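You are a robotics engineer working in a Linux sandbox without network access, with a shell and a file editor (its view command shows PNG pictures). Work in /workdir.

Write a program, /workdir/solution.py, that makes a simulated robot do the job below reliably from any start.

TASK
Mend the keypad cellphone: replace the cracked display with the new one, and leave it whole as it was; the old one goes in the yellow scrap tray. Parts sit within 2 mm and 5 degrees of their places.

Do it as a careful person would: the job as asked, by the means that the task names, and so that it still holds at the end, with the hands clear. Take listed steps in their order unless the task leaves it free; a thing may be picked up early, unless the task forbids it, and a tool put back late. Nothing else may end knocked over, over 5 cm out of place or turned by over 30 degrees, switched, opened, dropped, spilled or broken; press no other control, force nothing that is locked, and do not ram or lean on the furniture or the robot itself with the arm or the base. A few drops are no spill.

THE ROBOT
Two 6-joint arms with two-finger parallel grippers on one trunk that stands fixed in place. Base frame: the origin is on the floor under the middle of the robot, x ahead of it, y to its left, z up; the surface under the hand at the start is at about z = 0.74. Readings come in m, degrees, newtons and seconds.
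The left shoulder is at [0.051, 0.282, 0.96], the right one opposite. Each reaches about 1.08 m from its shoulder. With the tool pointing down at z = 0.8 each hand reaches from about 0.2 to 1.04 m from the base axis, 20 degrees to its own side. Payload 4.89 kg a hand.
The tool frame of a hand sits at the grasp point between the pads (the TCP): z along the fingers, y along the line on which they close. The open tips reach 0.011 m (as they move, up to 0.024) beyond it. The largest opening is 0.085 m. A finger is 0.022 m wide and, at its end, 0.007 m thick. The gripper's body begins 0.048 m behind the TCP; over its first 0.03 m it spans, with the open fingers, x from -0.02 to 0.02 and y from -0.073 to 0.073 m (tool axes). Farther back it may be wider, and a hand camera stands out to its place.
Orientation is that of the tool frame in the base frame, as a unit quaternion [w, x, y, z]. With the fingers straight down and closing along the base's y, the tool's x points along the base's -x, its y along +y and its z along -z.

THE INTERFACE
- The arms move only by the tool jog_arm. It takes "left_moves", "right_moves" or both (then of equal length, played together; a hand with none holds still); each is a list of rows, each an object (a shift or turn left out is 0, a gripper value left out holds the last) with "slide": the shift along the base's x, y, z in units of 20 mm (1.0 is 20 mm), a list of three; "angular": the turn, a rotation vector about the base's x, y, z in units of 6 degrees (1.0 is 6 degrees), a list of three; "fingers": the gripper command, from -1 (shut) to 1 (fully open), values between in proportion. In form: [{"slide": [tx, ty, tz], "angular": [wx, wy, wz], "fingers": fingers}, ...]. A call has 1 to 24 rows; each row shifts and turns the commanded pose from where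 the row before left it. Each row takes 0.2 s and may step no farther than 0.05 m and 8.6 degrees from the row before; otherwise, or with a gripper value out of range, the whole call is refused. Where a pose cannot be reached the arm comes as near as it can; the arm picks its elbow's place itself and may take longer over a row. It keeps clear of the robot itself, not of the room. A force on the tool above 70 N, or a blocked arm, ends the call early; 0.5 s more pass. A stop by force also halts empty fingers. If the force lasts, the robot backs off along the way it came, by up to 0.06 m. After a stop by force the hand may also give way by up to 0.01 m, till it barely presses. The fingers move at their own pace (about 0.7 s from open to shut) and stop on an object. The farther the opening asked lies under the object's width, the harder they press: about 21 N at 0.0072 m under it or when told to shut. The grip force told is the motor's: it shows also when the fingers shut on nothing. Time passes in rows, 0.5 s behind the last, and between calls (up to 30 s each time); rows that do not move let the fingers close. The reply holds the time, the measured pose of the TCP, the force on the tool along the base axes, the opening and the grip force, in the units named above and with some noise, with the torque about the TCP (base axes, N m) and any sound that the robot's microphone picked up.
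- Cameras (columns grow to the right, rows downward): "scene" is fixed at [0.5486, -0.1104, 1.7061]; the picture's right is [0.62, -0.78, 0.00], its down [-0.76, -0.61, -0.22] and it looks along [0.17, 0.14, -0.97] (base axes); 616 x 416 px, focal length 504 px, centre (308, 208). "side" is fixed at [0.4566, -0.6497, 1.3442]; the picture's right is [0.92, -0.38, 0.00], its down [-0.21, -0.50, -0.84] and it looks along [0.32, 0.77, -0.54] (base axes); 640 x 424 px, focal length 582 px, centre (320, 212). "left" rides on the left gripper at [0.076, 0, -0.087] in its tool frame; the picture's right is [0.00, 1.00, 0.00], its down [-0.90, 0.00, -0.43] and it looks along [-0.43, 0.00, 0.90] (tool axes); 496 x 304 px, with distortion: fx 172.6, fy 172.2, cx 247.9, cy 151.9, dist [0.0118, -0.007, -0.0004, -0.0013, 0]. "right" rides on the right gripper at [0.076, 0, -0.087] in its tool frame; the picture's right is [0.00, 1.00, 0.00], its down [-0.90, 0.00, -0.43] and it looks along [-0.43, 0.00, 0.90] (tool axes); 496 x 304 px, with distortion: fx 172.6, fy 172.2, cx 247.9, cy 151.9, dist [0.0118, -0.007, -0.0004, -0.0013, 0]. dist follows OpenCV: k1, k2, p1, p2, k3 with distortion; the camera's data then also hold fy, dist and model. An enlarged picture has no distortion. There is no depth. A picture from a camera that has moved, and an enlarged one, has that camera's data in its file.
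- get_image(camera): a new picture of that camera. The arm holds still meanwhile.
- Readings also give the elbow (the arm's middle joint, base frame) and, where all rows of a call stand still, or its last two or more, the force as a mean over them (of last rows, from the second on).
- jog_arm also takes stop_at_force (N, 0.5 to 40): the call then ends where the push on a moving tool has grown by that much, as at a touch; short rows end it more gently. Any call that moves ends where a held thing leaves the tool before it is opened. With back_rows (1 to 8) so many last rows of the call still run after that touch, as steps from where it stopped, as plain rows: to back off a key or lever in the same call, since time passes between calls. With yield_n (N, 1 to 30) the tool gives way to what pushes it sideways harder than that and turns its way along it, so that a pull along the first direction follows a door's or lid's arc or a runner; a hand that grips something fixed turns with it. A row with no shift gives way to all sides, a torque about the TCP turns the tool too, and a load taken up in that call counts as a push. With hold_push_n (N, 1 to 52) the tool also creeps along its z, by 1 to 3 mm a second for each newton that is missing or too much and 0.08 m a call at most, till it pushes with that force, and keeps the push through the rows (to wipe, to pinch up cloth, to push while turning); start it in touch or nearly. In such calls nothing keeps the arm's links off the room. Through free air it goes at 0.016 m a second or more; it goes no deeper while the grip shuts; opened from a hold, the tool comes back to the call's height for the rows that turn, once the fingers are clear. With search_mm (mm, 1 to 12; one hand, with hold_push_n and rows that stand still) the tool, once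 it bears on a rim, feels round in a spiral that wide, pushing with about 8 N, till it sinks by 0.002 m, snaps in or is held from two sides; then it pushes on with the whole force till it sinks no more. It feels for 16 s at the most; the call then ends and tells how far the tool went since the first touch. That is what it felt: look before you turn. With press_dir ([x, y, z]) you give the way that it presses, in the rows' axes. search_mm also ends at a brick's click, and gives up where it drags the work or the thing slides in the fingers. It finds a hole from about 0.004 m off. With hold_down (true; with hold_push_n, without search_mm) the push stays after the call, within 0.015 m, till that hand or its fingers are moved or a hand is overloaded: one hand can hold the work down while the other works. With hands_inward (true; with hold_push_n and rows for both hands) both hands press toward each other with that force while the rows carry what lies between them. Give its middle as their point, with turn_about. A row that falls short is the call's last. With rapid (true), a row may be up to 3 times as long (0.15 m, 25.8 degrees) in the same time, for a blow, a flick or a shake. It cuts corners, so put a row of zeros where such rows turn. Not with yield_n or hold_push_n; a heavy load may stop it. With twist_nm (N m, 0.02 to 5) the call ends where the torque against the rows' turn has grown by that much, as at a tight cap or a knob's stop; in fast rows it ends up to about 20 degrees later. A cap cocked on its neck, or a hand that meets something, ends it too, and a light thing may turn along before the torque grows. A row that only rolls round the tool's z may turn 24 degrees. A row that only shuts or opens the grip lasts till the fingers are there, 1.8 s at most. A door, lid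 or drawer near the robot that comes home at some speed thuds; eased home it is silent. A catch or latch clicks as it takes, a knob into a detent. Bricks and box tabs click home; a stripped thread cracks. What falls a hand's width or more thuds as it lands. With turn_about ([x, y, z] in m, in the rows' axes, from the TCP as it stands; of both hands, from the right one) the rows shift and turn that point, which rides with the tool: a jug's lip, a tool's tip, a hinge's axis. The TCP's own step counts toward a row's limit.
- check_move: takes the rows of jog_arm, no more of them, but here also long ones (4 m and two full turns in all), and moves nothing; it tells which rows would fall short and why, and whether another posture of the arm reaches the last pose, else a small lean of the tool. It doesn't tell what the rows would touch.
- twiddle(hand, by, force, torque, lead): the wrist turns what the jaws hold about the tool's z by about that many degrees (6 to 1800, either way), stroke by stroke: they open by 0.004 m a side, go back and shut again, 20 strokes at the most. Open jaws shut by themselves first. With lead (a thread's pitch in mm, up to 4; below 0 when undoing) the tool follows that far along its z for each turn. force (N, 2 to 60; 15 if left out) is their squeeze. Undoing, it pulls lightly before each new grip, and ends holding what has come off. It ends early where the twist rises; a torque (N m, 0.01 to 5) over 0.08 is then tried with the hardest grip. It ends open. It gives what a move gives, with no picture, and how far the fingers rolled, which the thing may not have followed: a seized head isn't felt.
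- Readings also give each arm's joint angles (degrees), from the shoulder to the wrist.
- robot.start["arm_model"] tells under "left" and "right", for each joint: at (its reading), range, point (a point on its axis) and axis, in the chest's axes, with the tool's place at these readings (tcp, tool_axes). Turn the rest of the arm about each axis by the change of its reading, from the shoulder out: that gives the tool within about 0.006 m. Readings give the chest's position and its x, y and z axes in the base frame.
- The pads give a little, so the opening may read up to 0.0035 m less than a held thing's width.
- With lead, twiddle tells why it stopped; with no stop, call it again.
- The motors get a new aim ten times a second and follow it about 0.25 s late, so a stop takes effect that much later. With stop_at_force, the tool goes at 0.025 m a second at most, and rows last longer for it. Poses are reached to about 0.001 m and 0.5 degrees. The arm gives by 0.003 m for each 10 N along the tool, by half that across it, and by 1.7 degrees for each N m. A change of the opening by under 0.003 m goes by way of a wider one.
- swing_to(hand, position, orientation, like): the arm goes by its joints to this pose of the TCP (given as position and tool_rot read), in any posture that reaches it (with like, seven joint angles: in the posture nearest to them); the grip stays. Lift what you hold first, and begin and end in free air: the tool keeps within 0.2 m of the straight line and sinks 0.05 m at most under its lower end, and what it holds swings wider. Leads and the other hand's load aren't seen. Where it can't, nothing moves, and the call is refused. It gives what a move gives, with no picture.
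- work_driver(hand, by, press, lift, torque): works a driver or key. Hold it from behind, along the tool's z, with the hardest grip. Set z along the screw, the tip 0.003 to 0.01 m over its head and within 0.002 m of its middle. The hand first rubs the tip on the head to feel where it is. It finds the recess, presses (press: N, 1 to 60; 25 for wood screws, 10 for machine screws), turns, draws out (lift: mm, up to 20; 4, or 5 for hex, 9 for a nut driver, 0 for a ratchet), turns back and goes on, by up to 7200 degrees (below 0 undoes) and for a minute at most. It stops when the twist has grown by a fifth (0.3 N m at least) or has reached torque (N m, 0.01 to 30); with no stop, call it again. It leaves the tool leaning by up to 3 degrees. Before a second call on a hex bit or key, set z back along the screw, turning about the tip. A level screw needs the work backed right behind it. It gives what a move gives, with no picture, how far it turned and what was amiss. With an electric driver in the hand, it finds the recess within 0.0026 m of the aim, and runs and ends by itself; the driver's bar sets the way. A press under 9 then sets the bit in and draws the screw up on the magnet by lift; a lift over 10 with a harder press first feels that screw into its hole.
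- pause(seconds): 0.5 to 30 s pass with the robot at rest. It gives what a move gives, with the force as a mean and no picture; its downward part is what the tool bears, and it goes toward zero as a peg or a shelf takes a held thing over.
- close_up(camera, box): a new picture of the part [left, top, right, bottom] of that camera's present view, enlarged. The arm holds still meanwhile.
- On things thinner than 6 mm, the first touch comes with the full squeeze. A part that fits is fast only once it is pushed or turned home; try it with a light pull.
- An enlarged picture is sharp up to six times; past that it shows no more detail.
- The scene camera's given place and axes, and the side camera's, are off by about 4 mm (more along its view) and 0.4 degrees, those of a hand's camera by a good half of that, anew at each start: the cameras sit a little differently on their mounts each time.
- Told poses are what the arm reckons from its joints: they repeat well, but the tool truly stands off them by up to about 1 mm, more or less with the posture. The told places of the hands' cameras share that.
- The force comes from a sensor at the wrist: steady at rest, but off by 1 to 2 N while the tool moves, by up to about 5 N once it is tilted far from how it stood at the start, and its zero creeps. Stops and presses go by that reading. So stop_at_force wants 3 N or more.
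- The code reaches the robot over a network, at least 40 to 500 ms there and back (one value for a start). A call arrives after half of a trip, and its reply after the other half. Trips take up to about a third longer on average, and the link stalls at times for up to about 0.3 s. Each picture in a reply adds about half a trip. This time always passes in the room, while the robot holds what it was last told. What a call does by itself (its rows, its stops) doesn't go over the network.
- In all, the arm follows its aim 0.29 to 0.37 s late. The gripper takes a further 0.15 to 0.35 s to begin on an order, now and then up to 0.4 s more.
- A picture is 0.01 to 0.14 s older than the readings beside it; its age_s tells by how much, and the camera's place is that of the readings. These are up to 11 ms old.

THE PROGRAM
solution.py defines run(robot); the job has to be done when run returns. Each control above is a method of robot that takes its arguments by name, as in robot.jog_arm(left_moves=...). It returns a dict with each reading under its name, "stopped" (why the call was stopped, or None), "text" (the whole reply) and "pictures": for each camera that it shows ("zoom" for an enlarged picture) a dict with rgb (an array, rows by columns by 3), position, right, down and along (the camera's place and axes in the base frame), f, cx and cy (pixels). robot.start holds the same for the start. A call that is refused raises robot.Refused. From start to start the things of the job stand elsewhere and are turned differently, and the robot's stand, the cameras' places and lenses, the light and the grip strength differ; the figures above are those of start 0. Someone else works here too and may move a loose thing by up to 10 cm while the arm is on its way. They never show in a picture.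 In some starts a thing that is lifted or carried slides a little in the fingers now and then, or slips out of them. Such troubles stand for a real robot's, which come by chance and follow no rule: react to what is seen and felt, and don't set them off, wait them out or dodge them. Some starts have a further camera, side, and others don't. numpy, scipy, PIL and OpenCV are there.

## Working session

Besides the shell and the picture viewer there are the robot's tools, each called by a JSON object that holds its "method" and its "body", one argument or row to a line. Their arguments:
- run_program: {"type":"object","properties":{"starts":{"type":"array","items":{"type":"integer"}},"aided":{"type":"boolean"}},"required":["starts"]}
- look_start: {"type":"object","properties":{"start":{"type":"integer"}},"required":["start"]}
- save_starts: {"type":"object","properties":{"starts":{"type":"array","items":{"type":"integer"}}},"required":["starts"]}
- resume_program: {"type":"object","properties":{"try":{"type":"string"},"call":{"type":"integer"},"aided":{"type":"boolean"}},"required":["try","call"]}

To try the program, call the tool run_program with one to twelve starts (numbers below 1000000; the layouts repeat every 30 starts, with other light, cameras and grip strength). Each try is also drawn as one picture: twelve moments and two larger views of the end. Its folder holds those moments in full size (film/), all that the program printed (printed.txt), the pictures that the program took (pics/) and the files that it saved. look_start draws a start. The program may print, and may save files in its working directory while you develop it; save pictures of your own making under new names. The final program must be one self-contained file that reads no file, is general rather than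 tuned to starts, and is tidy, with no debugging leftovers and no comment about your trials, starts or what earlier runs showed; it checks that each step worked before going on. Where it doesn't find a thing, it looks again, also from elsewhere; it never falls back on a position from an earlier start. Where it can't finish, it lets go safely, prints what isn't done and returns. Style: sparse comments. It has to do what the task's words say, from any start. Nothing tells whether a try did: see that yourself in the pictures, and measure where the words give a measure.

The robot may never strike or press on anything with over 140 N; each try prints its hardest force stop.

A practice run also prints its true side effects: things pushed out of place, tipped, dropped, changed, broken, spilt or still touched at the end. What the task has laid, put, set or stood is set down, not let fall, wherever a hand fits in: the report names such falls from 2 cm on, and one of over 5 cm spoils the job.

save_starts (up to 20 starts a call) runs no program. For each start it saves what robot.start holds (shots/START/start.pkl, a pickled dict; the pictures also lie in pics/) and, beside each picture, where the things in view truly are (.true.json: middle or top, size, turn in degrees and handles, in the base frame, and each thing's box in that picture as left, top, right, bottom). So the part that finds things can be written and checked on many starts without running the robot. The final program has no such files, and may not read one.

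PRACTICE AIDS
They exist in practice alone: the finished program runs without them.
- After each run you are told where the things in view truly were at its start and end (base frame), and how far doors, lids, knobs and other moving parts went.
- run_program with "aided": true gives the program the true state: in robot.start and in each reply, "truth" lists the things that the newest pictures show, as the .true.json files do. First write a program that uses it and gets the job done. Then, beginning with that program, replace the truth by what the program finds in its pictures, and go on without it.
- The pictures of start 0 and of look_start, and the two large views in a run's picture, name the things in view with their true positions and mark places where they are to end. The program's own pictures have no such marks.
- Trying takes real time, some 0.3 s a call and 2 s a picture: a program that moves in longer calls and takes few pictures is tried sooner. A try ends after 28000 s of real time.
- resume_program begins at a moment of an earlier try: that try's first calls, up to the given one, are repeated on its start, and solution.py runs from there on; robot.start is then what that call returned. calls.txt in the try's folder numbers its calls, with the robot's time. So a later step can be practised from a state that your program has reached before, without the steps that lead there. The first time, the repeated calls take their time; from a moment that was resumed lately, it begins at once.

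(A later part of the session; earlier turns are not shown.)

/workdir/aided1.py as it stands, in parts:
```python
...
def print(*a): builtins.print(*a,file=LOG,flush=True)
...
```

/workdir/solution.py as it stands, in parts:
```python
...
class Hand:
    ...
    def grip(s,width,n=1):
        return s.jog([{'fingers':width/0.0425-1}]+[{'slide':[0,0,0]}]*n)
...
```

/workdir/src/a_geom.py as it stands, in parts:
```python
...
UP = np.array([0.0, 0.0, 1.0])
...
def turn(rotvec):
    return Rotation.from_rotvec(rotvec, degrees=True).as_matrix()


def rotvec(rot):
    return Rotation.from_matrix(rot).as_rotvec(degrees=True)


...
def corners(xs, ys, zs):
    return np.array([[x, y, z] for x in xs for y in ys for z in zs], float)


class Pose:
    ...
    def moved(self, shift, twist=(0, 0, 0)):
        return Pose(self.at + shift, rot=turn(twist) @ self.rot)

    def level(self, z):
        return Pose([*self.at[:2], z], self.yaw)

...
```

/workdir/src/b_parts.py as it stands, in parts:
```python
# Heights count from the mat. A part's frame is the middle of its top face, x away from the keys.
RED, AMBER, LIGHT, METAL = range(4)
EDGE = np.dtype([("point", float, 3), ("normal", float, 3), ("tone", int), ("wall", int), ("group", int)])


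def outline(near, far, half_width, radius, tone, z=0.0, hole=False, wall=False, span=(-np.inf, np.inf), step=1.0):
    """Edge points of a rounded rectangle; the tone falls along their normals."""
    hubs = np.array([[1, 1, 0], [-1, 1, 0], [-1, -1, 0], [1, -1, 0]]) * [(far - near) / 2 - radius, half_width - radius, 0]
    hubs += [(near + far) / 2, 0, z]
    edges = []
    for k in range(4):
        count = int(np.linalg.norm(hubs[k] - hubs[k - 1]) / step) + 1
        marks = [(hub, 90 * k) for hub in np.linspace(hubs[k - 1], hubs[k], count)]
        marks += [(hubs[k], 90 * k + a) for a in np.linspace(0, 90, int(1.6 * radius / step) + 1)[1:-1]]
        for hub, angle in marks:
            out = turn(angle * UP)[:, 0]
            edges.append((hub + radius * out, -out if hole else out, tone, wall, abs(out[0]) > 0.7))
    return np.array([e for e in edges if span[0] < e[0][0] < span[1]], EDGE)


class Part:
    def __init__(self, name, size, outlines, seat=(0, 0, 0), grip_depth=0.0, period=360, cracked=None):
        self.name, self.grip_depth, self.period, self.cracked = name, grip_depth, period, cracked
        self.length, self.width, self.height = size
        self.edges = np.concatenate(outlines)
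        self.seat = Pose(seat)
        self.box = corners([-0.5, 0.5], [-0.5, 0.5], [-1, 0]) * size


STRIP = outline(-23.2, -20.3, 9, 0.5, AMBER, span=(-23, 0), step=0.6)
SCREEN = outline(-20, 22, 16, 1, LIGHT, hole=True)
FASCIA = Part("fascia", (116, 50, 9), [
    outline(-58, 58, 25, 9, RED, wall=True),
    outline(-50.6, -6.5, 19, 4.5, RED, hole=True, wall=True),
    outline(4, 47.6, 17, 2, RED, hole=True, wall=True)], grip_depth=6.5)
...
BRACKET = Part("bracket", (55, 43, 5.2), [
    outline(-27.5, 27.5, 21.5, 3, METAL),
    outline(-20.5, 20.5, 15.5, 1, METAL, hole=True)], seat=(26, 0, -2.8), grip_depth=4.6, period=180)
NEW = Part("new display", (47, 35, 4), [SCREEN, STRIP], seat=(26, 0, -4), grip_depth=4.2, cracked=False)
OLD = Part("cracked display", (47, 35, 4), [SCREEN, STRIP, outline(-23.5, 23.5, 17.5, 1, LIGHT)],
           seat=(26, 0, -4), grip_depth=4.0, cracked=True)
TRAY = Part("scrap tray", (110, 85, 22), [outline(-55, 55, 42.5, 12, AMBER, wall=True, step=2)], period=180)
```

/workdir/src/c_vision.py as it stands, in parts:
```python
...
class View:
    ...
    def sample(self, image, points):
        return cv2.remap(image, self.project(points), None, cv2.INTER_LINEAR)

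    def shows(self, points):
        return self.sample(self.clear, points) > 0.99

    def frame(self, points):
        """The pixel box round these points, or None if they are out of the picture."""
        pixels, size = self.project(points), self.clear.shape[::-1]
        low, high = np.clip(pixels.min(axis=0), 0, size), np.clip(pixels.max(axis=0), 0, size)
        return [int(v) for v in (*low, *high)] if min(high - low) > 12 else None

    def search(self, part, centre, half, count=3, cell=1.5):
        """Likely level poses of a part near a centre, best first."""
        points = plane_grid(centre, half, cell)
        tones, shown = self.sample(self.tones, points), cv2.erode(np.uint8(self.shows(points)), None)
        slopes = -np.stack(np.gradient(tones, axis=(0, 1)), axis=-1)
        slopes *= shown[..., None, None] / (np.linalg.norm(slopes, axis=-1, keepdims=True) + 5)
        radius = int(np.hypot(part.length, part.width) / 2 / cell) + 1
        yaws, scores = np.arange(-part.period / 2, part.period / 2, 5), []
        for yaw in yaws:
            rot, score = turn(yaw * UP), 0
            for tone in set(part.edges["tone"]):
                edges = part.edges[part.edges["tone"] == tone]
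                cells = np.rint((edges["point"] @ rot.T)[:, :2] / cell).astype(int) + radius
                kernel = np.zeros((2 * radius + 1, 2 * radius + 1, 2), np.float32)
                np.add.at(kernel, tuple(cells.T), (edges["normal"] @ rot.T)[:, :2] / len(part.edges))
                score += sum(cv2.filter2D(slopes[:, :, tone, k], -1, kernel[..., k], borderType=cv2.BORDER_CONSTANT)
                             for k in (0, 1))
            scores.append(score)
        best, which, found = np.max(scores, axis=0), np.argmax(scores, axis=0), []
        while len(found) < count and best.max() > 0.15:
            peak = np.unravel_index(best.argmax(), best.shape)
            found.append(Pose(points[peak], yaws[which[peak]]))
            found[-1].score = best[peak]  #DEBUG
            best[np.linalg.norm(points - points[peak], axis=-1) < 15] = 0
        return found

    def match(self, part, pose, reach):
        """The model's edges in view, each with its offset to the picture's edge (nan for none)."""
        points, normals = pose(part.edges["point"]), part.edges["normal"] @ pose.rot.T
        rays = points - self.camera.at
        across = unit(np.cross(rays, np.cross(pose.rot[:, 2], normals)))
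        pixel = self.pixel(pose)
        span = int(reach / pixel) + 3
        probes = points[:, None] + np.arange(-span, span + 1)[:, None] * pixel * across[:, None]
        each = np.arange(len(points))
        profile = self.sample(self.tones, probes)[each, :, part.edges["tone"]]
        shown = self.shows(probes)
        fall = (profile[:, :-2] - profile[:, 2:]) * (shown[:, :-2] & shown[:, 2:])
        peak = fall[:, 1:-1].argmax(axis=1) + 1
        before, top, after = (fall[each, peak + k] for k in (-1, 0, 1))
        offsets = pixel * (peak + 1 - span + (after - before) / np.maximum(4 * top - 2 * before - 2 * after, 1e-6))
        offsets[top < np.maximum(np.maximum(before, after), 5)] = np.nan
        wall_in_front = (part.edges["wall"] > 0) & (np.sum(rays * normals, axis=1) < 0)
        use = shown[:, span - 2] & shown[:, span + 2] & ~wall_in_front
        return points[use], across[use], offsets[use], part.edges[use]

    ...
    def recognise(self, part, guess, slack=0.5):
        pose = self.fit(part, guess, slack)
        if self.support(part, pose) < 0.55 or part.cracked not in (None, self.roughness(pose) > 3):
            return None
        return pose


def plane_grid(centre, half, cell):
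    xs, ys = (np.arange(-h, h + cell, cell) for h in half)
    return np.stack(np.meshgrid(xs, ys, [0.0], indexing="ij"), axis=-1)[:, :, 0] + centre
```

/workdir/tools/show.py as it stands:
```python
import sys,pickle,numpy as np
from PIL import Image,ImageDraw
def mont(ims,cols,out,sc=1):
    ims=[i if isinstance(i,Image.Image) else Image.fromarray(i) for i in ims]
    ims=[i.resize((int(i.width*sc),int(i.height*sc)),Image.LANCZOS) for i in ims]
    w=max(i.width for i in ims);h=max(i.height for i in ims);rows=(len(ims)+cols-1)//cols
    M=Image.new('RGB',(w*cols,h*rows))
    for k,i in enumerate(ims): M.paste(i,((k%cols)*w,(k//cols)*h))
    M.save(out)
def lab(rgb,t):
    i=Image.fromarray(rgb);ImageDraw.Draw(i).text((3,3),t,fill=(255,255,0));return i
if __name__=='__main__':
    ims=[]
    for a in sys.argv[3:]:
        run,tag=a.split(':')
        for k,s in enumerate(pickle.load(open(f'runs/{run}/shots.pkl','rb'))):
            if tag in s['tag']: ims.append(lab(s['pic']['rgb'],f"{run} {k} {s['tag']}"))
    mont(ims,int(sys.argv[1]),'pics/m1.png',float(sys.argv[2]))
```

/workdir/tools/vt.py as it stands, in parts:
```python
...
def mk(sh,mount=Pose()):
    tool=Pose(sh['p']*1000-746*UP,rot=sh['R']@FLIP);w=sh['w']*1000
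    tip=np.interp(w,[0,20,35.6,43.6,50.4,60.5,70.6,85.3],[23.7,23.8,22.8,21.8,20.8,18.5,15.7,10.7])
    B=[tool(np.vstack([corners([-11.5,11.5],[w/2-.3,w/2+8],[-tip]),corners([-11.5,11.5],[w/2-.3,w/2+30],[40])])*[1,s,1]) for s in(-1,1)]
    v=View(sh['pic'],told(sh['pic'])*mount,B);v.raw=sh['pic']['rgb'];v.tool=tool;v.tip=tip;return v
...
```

View /workdir/pics/m1.png

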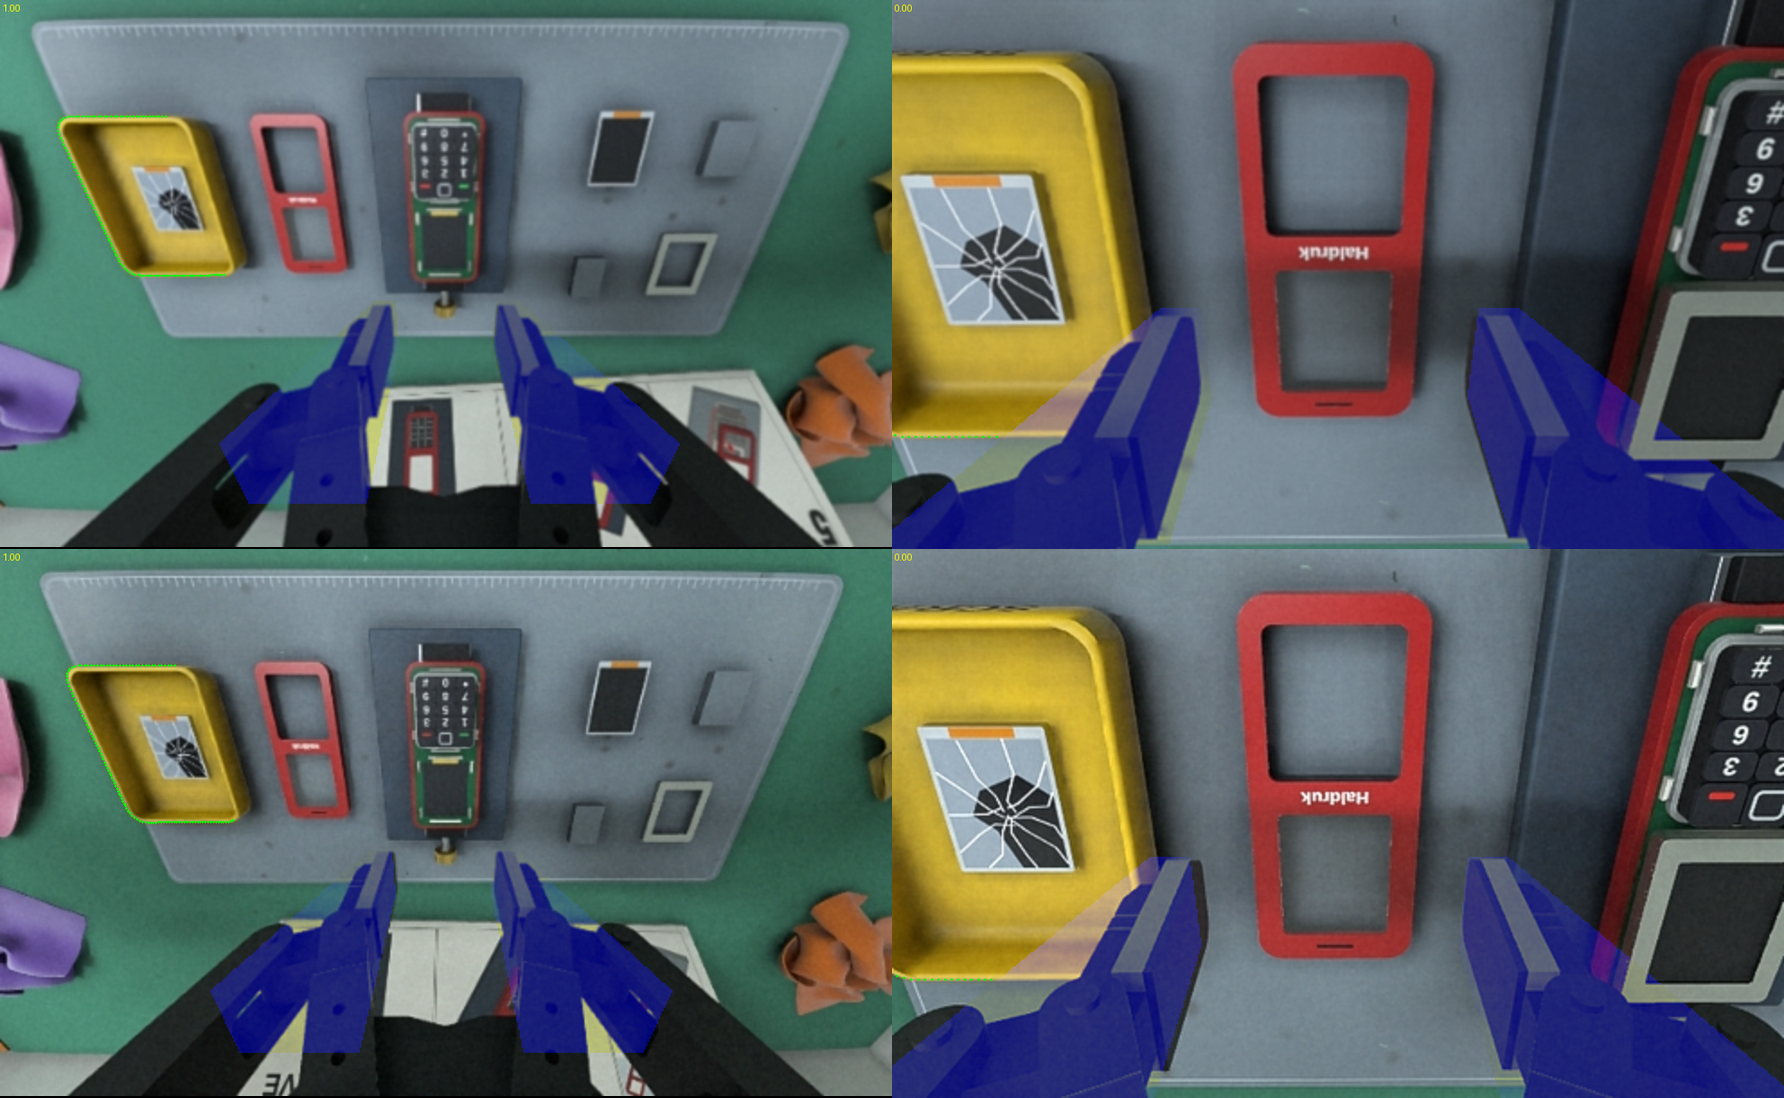

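```bash
cd /workdir && python3 - <<'E'
s=open('src/b_parts.py').read()
s=s.replace("grip_depth=0.0, period=360, cracked=None):","grip_depth=0.0, period=360, cracked=None, faint=()):")
s=s.replace("        self.edges = np.concatenate(outlines)\n","        self.bold, self.edges = np.concatenate(outlines), np.concatenate([*outlines, *faint])\n")
s=s.replace("""[SCREEN, STRIP, outline(-23.5, 23.5, 17.5, 1, LIGHT)],
           seat=(26, 0, -4), grip_depth=4.0, cracked=True)""","""[outline(-23.5, 23.5, 17.5, 1, LIGHT), STRIP],
           seat=(26, 0, -4), grip_depth=4.0, cracked=True, faint=[SCREEN])""")
s=s.replace("""[outline(-55, 55, 42.5, 12, AMBER, wall=True, step=2)], period=180)""","""[outline(-55, 55, 42.5, 12, AMBER, wall=TOP, step=2)],
            period=180, faint=[outline(-55, 55, 42.5, 12, AMBER, z=-21, wall=FOOT, step=2)])""")
s=s.replace("wall=True","wall=TOP").replace("wall=False","wall=0").replace("RED, AMBER, LIGHT, METAL = range(4)\n","RED, AMBER, LIGHT, METAL = range(4)\nTOP, FOOT = 1, -1\n")
open('src/b_parts.py','w').write(s)
s=open('src/c_vision.py').read()
s=s.replace("""            for tone in set(part.edges["tone"]):
                edges = part.edges[part.edges["tone"] == tone]""","""            for tone in set(part.bold["tone"]):
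                edges = part.bold[part.bold["tone"] == tone]""").replace("/ len(part.edges))","/ len(part.bold))")
s=s.replace("""        wall_in_front = (part.edges["wall"] > 0) & (np.sum(rays * normals, axis=1) < 0)
        use = shown[:, span - 2] & shown[:, span + 2] & ~wall_in_front""","""        on_silhouette = part.edges["wall"] * np.sum(rays * normals, axis=1) >= 0
        use = shown[:, span - 2] & shown[:, span + 2] & on_silhouette""")
s=s.replace('''

def plane_grid''','''
    def free_spots(self, part, phone, cell=2):
        """Bare places on the mat with room for a part and the fingers, best first."""
        points = phone.level(0)(plane_grid(0, (130, 270), cell))
        rgb, shown = self.sample(self.rgb, points) + 5, self.shows(points)
        hue = rgb / rgb.sum(axis=2, keepdims=True)
        slope = np.hypot(*np.gradient(cv2.GaussianBlur(np.log(rgb.sum(axis=2)), (0, 0), 0.6)))
        busy = ~shown | (slope > 0.055) | (np.linalg.norm(hue - np.median(hue[shown], axis=0), axis=2) > 0.035)
        _, labels, stats, _ = cv2.connectedComponentsWithStats(np.uint8(busy))
        busy &= stats[:, 2:4].max(axis=1)[labels] * cell > 14
        self.busy, self.top = busy, rgb  #DEBUG
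        room = cell * cv2.distanceTransform(np.uint8(~busy), cv2.DIST_L2, 3)
        footprint = np.ones((int(part.length / cell), int((part.width + 24) / cell)), np.uint8)
        room = cv2.erode(room, footprint, borderType=cv2.BORDER_CONSTANT, borderValue=0)
        cost = np.where(room > 0, 0.1 * np.linalg.norm(points - phone(part.seat.at), axis=2) - np.minimum(room, 14), np.inf)
        spots = []
        while len(spots) < 4 and np.isfinite(cost.min()):
            spot = points[np.unravel_index(cost.argmin(), cost.shape)]
            spots.append(Pose(spot + part.height * UP, phone.yaw))
            cost[np.linalg.norm(points - spot, axis=2) < 60] = np.inf
        return spots


def plane_grid''')
open('src/c_vision.py','w').write(s)
E
cat > tools/vt4.py <<'E'
from vt import *
ims=[]
for r in (1,3,4,6,9,13,19,22):
    S=pickle.load(open(f'runs/009_start{r}/shots.pkl','rb'))
    t=S[3]['truth']['phone fascia'];C=Pose(np.array(t['centre'])*1000).level(36)
    for k,part in ((0,FASCIA),(21,BRACKET)):
        if r in(3,9,19) and k: continue
        v=mk(S[k]);F=v.free_spots(part,C);print(r,[(f.at-C.at)[:2] for f in F])
        im=np.uint8(np.clip(v.top,0,255)).copy();im[v.busy,0]=200
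        for j,f in enumerate(F):
            q=(f(part.box)-C.at)[:,:2]/2+[65,135];cv2.rectangle(im,tuple(int(x) for x in q.min(0)[::-1]),tuple(int(x) for x in q.max(0)[::-1]),(0,255,0) if j==0 else (0,0,255))
        ims.append(im)
mont(ims,3,'pics/m1.png',2)
E
python3 tools/vt4.py
```

```text
1 [array([   0., -104.]), array([ 54., 212.])]
1 [array([ 104., -154.]), array([ 104., -214.])]
3 [array([  0., -98.]), array([ 50., 208.])]
4 [array([   0., -100.]), array([ 52., 210.])]
4 [array([  96., -138.]), array([  96., -198.])]
6 [array([  12., -102.]), array([-48., -96.]), array([ 50., 210.])]
6 [array([  96., -140.]), array([  98., -200.])]
9 [array([ -14., -100.]), array([ 56., 214.])]
13 [array([  10., -102.]), array([ 54., 218.])]
13 [array([ 104., -154.]), array([ 104., -214.])]
19 [array([   0., -100.]), array([ 52., 212.])]
22 [array([   0., -100.]), array([ 54., 212.])]
22 [array([ 104., -150.]), array([ 104., -210.])]
```

View /workdir/pics/m1.png

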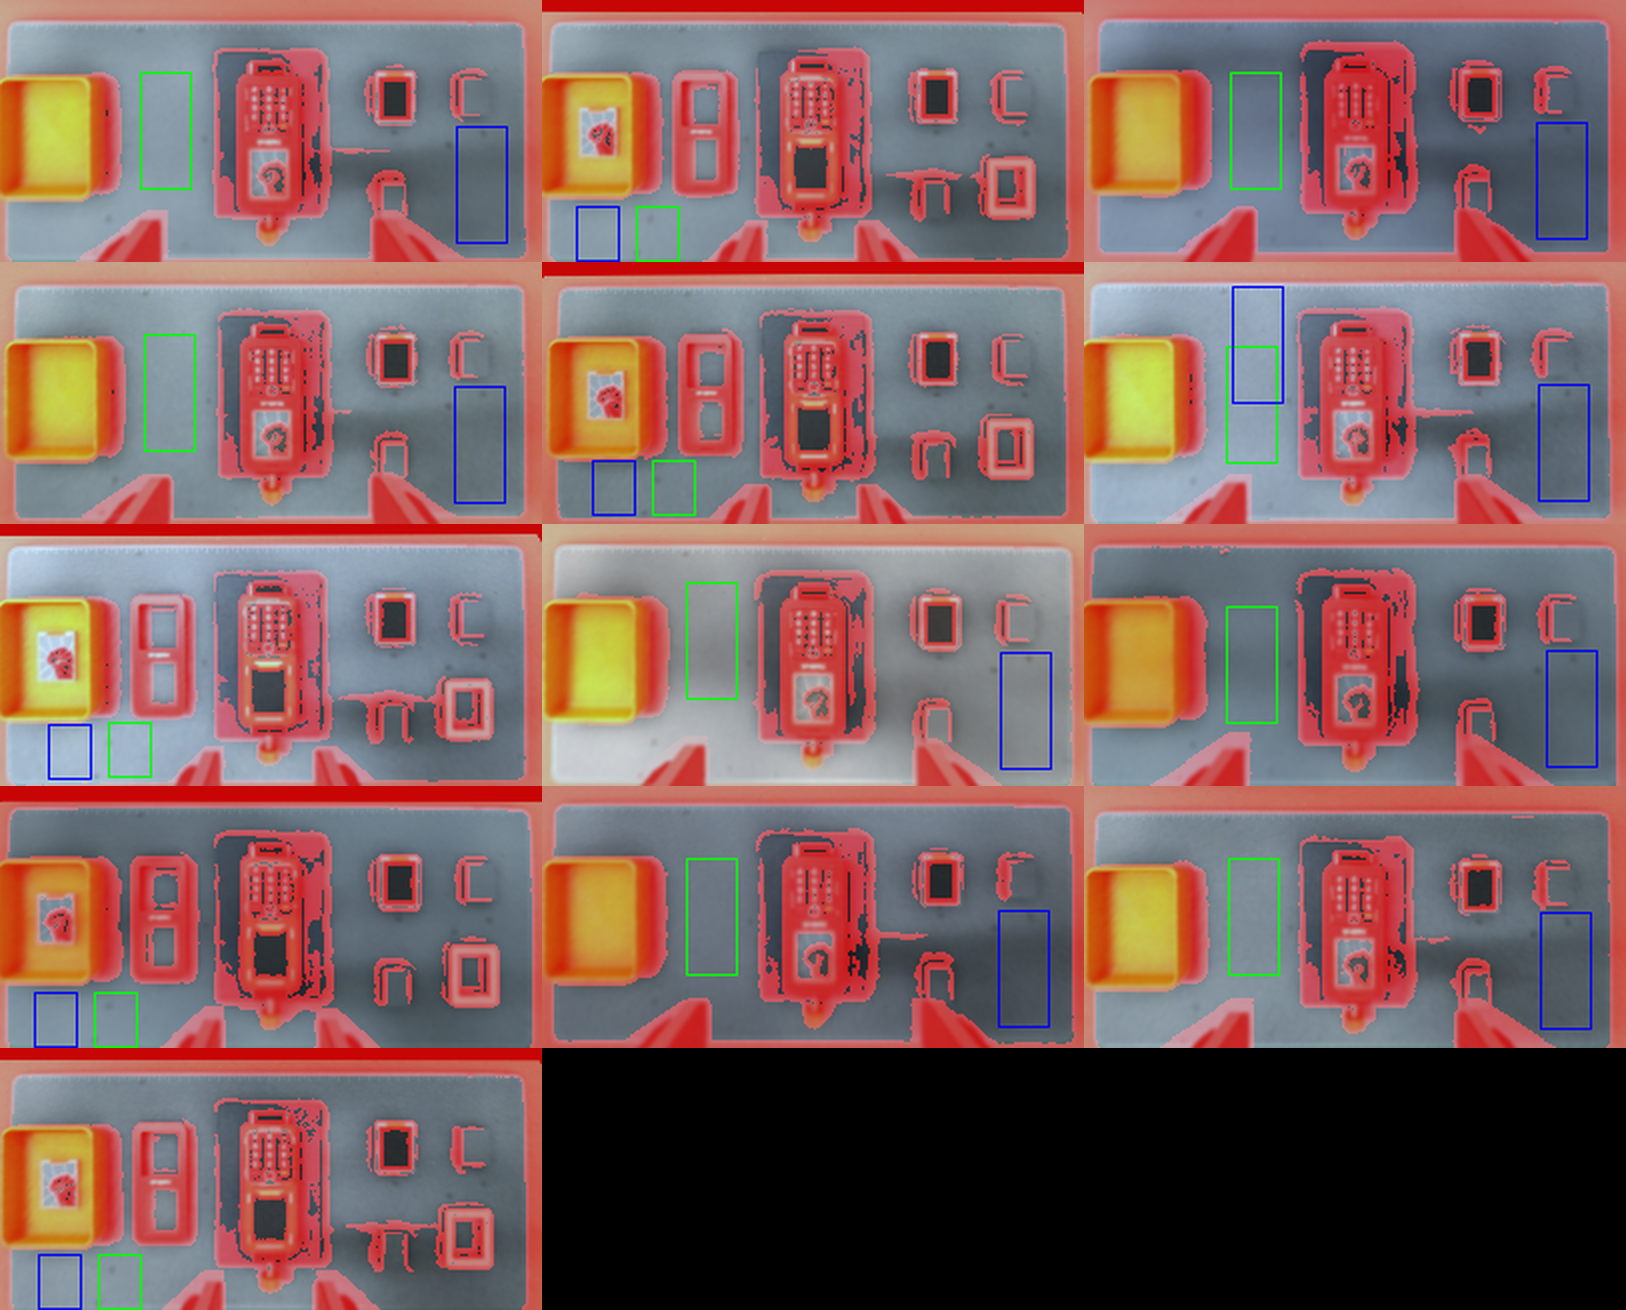

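```bash
cd /workdir && python3 - <<'E'
s=open('src/c_vision.py').read()
s=s.replace("""        room = cell * cv2.distanceTransform(np.uint8(~busy), cv2.DIST_L2, 3)
        footprint = np.ones((int(part.length / cell), int((part.width + 24) / cell)), np.uint8)
        room = cv2.erode(room, footprint, borderType=cv2.BORDER_CONSTANT, borderValue=0)
""","""        room = cell * cv2.distanceTransform(np.pad(np.uint8(~busy), 1), cv2.DIST_L2, 3)[1:-1, 1:-1]
        room = cv2.erode(room, np.ones((part.length // cell, (part.width + 24) // cell), np.uint8))
""")
open('src/c_vision.py','w').write(s)
E
cat > src/d_arm.py <<'E'


FINGERS_DOWN = np.diag([-1.0, 1.0, -1.0])
ROUGH_MAT_Z = 745.0
OPEN = 85.0


class Trouble(Exception):
    """A step went wrong and may be tried again."""


def finger_reach(width):
    return np.interp(width, [20, 35.6, 43.6, 50.4, 60.5, 70.6, 85.3], [23.8, 22.8, 21.8, 20.8, 18.5, 15.7, 10.7])


def told_camera(picture):
    axes = np.column_stack([picture["right"], picture["down"], picture["along"]])
    return Pose(1000 * np.array(picture["position"]) - ROUGH_MAT_Z * UP, rot=turn(rotvec(axes)))


class Camera:
    def __init__(self, robot, name):
        self.robot, self.name = robot, name
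        self.first = robot.start["pictures"].get(name) or robot.get_image(camera=name)["pictures"][name]

    def view(self, picture):
        return View(picture, told_camera(picture))

    def overview(self):
        return self.view(self.robot.get_image(camera=self.name)["pictures"][self.name])

    def zoom(self, part, pose, margin=12):
        box = self.view(self.first).frame(pose(part.box + np.sign(part.box) * [margin, margin, 0]))
        return box and self.view(self.robot.close_up(camera=self.name, box=box)["pictures"]["zoom"])

    def inspect(self, part, rough):
        """The pose of a part that is about there, or None."""
        view = self.zoom(part, rough, margin=30)
        for guess in view.search(part, rough.at, [part.length / 2 + 25] * 2, count=1, cell=0.8) if view else []:
            return view.recognise(part, guess, slack=5)
        return None

    def find(self, part, centre, half):
        for rough in self.overview().search(part, centre, half):
            pose = self.inspect(part, rough)
            if pose:
                return pose
        return None


class Arm(Camera):
    """One arm with the camera on its hand. A level pose means fingers straight down."""

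    def __init__(self, robot, name):
        super().__init__(robot, name)
        self.sign = 1 if name == "left" else -1
        self.mat_z, self.calibrated = ROUGH_MAT_Z, False
        self.held = self.grip = None
        self.read(robot.start)
        self.aim = self.pose
        told = told_camera(self.first)
        self.lever, self.lens_turn = (told.at - self.pose.at) @ told.rot, np.zeros(3)

    def read(self, reply):
        w, x, y, z = reply[self.name + "_tool_rot"]
        self.pose = Pose(1000 * np.array(reply[self.name + "_position"]) - self.mat_z * UP,
                         rot=Rotation.from_quat([x, y, z, w]).as_matrix() @ FINGERS_DOWN)
        self.width = 1000 * reply[self.name + "_grip_width"]
        self.reply = reply

    def camera_at(self, hand, told_rot):
        return Pose(hand.at + told_rot @ self.lever, rot=told_rot @ turn(self.lens_turn))

    def view(self, picture):
        inner = self.width / 2 - 0.3
        finger = np.vstack([corners([-11.5, 11.5], [inner, inner + 8], [-finger_reach(self.width)]),
                            corners([-11.5, 11.5], [inner, inner + 30], [40])])
        blockers = [finger, finger * [1, -1, 1], corners([-20, 20], [-73, 73], [40, 60])]
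        if self.held:
            blockers.append(self.grip(self.held.box))
        told_rot = told_camera(picture).rot
        view = View(picture, self.camera_at(self.pose, told_rot), [self.pose(b) for b in blockers])
        view.hand, view.told_rot = self.pose, told_rot
        return view

    def rows(self, steps):
        return {self.name + "_moves": [{"slide": (s[:3] / 20).tolist(), "angular": (s[3:] / 6).tolist()} for s in steps]}

    def way_to(self, target):
        return np.r_[target.at - self.aim.at, rotvec(target.rot @ self.aim.rot.T)]

    def jog(self, marks, width=None, guard=None):
        """Pass through offsets from the aim, which the arm takes in tenths. False if it was stopped."""
        marks = np.round([np.zeros(6), *marks, marks[-1]], 1)
        call = self.rows(np.diff(marks, axis=0))
        if width is not None:
            call[self.name + "_moves"][0]["fingers"] = 2 * width / OPEN - 1
        if guard:
            call["stop_at_force"] = guard
        self.read(self.robot.jog_arm(**call))
        way = marks[-1]
        if self.reply["stopped"] and way[:3].any():
            way = way * ((self.pose.at - self.aim.at) @ way[:3] / (way[:3] @ way[:3])).clip(-1, 1)
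        self.aim = self.aim.moved(way[:3], way[3:])
        if self.held and (abs(self.width - self.held.width) > 3.5 or "left the tool" in self.reply["text"]):
            lost, self.held = self.held, None
            raise Trouble(f"the {lost.name} is not in the fingers")
        return not self.reply["stopped"]

    def push(self, target, pace=1.0, width=None, guard=None):
        way = self.way_to(target)
        count = int(np.clip(np.ceil(max(np.linalg.norm(way[:3]) / pace, np.linalg.norm(way[3:]) / 8)), 1, 23))
        return self.jog(np.linspace(0, way, count + 1)[1:], width, guard)

    def resync(self):
        """Keep the reckoned aim within the arm's dead band of where it stands in free air."""
        error = self.way_to(self.pose)
        band = np.array([0.6, 0.6, 0.6, 0.3, 0.3, 0.3])
        change = error - 0.8 * np.clip(error, -band, band)
        self.aim = self.aim.moved(change[:3], change[3:])
        return np.abs(error).max()

    def go(self, target, pace=25, width=None, guard=None):
        """Move through free air."""
        for _ in range(2):
            if not self.push(target, pace, width, guard):
                raise Trouble("the hand met something")
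            if self.resync() < 1.5:
                return
        raise Trouble("the hand fell short of its place")

    def touch(self, target):
        """Creep toward a pose until contact; returns how far the hand stays above it."""
        self.push(target, pace=0.7, guard=3)
        return self.pose.z - target.z

    def set_width(self, width):
        self.jog([np.zeros(6)], width)

    def settle(self, target, tolerance):
        """The arm lands anywhere in its dead band, so hop away and back until it lands well."""
        for attempt in range(14):
            error = np.r_[self.pose.at - target.at, rotvec(self.pose.rot @ target.rot.T)]
            off = np.abs(error) > np.array(tolerance) * (1 + attempt / 10)
            if not off.any():
                return
            way = self.way_to(target)
            hop = -np.sign(error) * off * np.array([1.3, 1.3, 0, 0, 0, 0.8]) * (1 + attempt % 3 / 3)
            self.jog([way + hop, way + hop, way])
            self.resync()

    def reaches(self, target):
        reply = self.robot.check_move(**self.rows([self.way_to(target)]))
        print(reply["text"])  #DEBUG
        return "short" not in reply["text"]
E
cat > src/x_test.py <<'E'
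np.set_printoptions(precision=2,suppress=True,linewidth=200)
def run(robot):
    L,R=Arm(robot,'left'),Arm(robot,'right')
    for a,t in ((L,[700,100,70]),(L,[790,-260,70]),(L,[540,-260,300]),(R,[800,300,70])):
        r=robot.check_move(**a.rows([a.way_to(Pose(t))]));print({k:v for k,v in r.items()})
    T=Pose([700,100,70]);L.go(T)
    rng=np.random.default_rng(0)
    for name,f in dict(a=lambda w,h:[w+h,w+h,w],b=lambda w,h:[w+h,w],c=lambda w,h:[w+h]*4+[w,w],d=lambda w,h:[w+h,w+h,w+h*.66,w+h*.33,w]).items():
        E=[]
        for k in range(16):
            e=np.r_[L.pose.at-T.at,rotvec(L.pose.rot)]
            h=-np.sign(e+1e-6)*np.array([1.3,1.3,0,0,0,.8])*(1+k%3/3)
            L.jog(f(L.way_to(T),h));L.resync();E.append(np.r_[L.pose.at-T.at,rotvec(L.pose.rot)])
        print(name);print(np.array(E).T[[0,1,2,5]])
E
cat src/a_geom.py src/b_parts.py src/c_vision.py src/d_arm.py src/x_test.py > solution.py
```

```text
(no output)
```

{"method": "run_program", "body": {
  "starts": [1]
}}

```text
start 1: the program ran to its end; ended at 112 s after 69 calls; force stops 0; side effects: none; picture: runs/016_start1/film.png
truly, at the start (base frame, m): keypad middle [0.727, 0.025, 0.778], turned -90.0 degrees; new display middle [0.72, 0.145, 0.756], turned -90.0 degrees; display bracket middle [0.781, 0.025, 0.777], turned -90.0 degrees; phone fascia middle [0.755, 0.025, 0.777], turned -90.0 degrees; cracked display middle [0.781, 0.025, 0.776], turned -90.0 degrees; scrap top [0.755, -0.178, 0.75], turned -90.0 degrees; yellow scrap tray middle [0.755, -0.178, 0.757], turned -90.0 degrees; pink polishing cloth middle [0.74, -0.394, 0.758], its own corners [[0.743, -0.475, 0.741], [0.679, -0.381, 0.741], [0.708, -0.283, 0.752], [0.785, -0.447, 0.741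]], 38% lying open; yellow screen cloth middle [0.734, 0.471, 0.76], its own corners [[0.772, 0.464, 0.741], [0.722, 0.553, 0.741], [0.692, 0.41, 0.745], [0.742, 0.353, 0.742]], 22% lying open; clamped keypad phone middle [0.763, 0.025, 0.761], turned -90.0 degrees; grey repair mat middle [0.765, 0.025, 0.747], turned -90.0 degrees
truly, at the end (base frame, m): keypad middle [0.727, 0.025, 0.778], turned -90.0 degrees; new display middle [0.72, 0.145, 0.756], turned -90.0 degrees; display bracket middle [0.781, 0.025, 0.777], turned -90.0 degrees; phone fascia middle [0.755, 0.025, 0.777], turned -90.0 degrees; cracked display middle [0.781, 0.025, 0.776], turned -90.0 degrees; scrap top [0.755, -0.178, 0.75], turned -90.0 degrees; clamped keypad phone middle [0.763, 0.025, 0.761], turned -90.0 degrees; grey repair mat middle [0.765, 0.025, 0.747], turned -90.0 degrees; yellow scrap tray middle [0.755, -0.178, 0.757], turned -90.0 degrees; display change leaflet middle [1.037, 0.133, 0.873], turned -86.0 degrees; pink polishing cloth middle [0.74, -0.394, 0.758], its own corners [[0.743, -0.475, 0.741], [0.679, -0.381, 0.741], [0.708, -0.283, 0.752], [0.785, -0.447, 0.741]], 38% lying open; yellow screen cloth middle [0.734, 0.471, 0.76], its own corners [[0.772, 0.464, 0.741], [0.722, 0.553, 0.741], [0.692, 0.41, 0.745], [0.742, 0.353, 0.742]], 22% lying open
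oint 3 at its end (1 is at the shoulder); short by 0.099 m and 0.0 degrees; no clear posture reaches the last pose from here)', 'pictures': {}}
{'stopped': None, 'text': 'left hand would fall short: row 1 (row 1: the arm would meet the other arm; short by 0.096 m and 0.0 degrees; no clear posture reaches the last pose from here)', 'left hand would fall short': 'row 1 (row 1: the arm would meet the other arm; short by 0.096 m and 0.0 degrees; no clear posture reaches the last pose from here)', 'pictures': {}}
{'stopped': None, 'text': 'right hand would fall short: row 1 (row 1: joint 3 at its end (1 is at the shoulder); short by 0.135 m and 0.0 degrees; no clear posture reaches the last pose from here)', 'right hand would fall short': 'row 1 (row 1: joint 3 at its end (1 is at the shoulder); short by 0.135 m and 0.0 degrees; no clear posture reaches the last pose from here)', 'pictures': {}}
a
[[-0.2  -0.3   0.3   0.    0.   -0.1  -0.1  -0.1  -0.2   0.5   0.4   0.   -0.2  -0.2  -0.3  -0.2 ]
 [-0.2   0.3   0.4   0.   -0.1  -0.1   0.   -0.1  -0.1   0.   -0.4   0.4   0.1   0.    0.1  -0.1 ]
 [ 0.    0.1  -0.3  -0.1  -0.1   0.1   0.   -0.2  -0.3  -0.1  -0.1   0.    0.2   0.1  -0.1  -0.3 ]
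 [ 0.    0.   -0.11  0.    0.11  0.11 -0.34  0.34 -0.34  0.23  0.11 -0.23  0.34 -0.11 -0.23 -0.11]]
b
[[ 0.1   0.2   0.4   0.3  -0.1   0.1  -0.1   0.   -0.2  -0.3   0.5  -0.3   0.3   0.2   0.    0.  ]
 [-0.3  -0.4  -0.2  -0.3   0.5  -0.3  -0.3  -0.3  -0.1  -0.4   0.7  -0.5   0.5   0.6   0.3   0.3 ]
 [ 0.3   0.3   0.3   0.3   0.3  -0.8   0.7  -0.4  -0.3  -0.2   0.    0.1   0.2   0.4   0.3   0.3 ]
 [-0.11 -0.11  0.11  0.11  0.11 -0.11  0.23 -0.11  0.23 -0.23  0.34 -0.34  0.23  0.11  0.    0.  ]]
c
[[-0.1  -0.3  -0.2  -0.2  -0.2  -0.1   0.    0.   -0.1   0.1   0.1   0.2   0.4   0.1   0.    0.1 ]
 [ 0.3  -0.1   0.1   0.1   0.   -0.3  -0.3  -0.2   0.   -0.1  -0.1   0.    0.   -0.3  -0.2  -0.1 ]
 [ 0.4   0.1   0.1   0.   -0.1  -0.2  -0.3  -0.3  -0.1   0.    0.    0.    0.2   0.3   0.3  -0.6 ]
 [ 0.    0.11  0.11  0.11  0.23 -0.23 -0.11 -0.11  0.11  0.    0.    0.11  0.    0.   -0.11 -0.11]]
d
[[ 0.1   0.2  -0.4  -0.2  -0.2  -0.3   0.4   0.2   0.2   0.1  -0.1   0.   -0.1  -0.1  -0.1  -0.1 ]
 [-0.4   0.3   0.1   0.1   0.   -0.2   0.   -0.3  -0.2  -0.1   0.2   0.1   0.1   0.1  -0.1  -0.1 ]
 [ 0.2   0.4  -0.8   0.1  -0.1  -0.3   0.4   0.5   0.1  -0.1   0.    0.    0.   -0.1  -0.1  -0.1 ]
 [ 0.34 -0.23  0.23 -0.46  0.34 -0.23  0.34 -0.46  0.11  0.11  0.    0.11  0.11  0.   -0.34  0.34]]
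```

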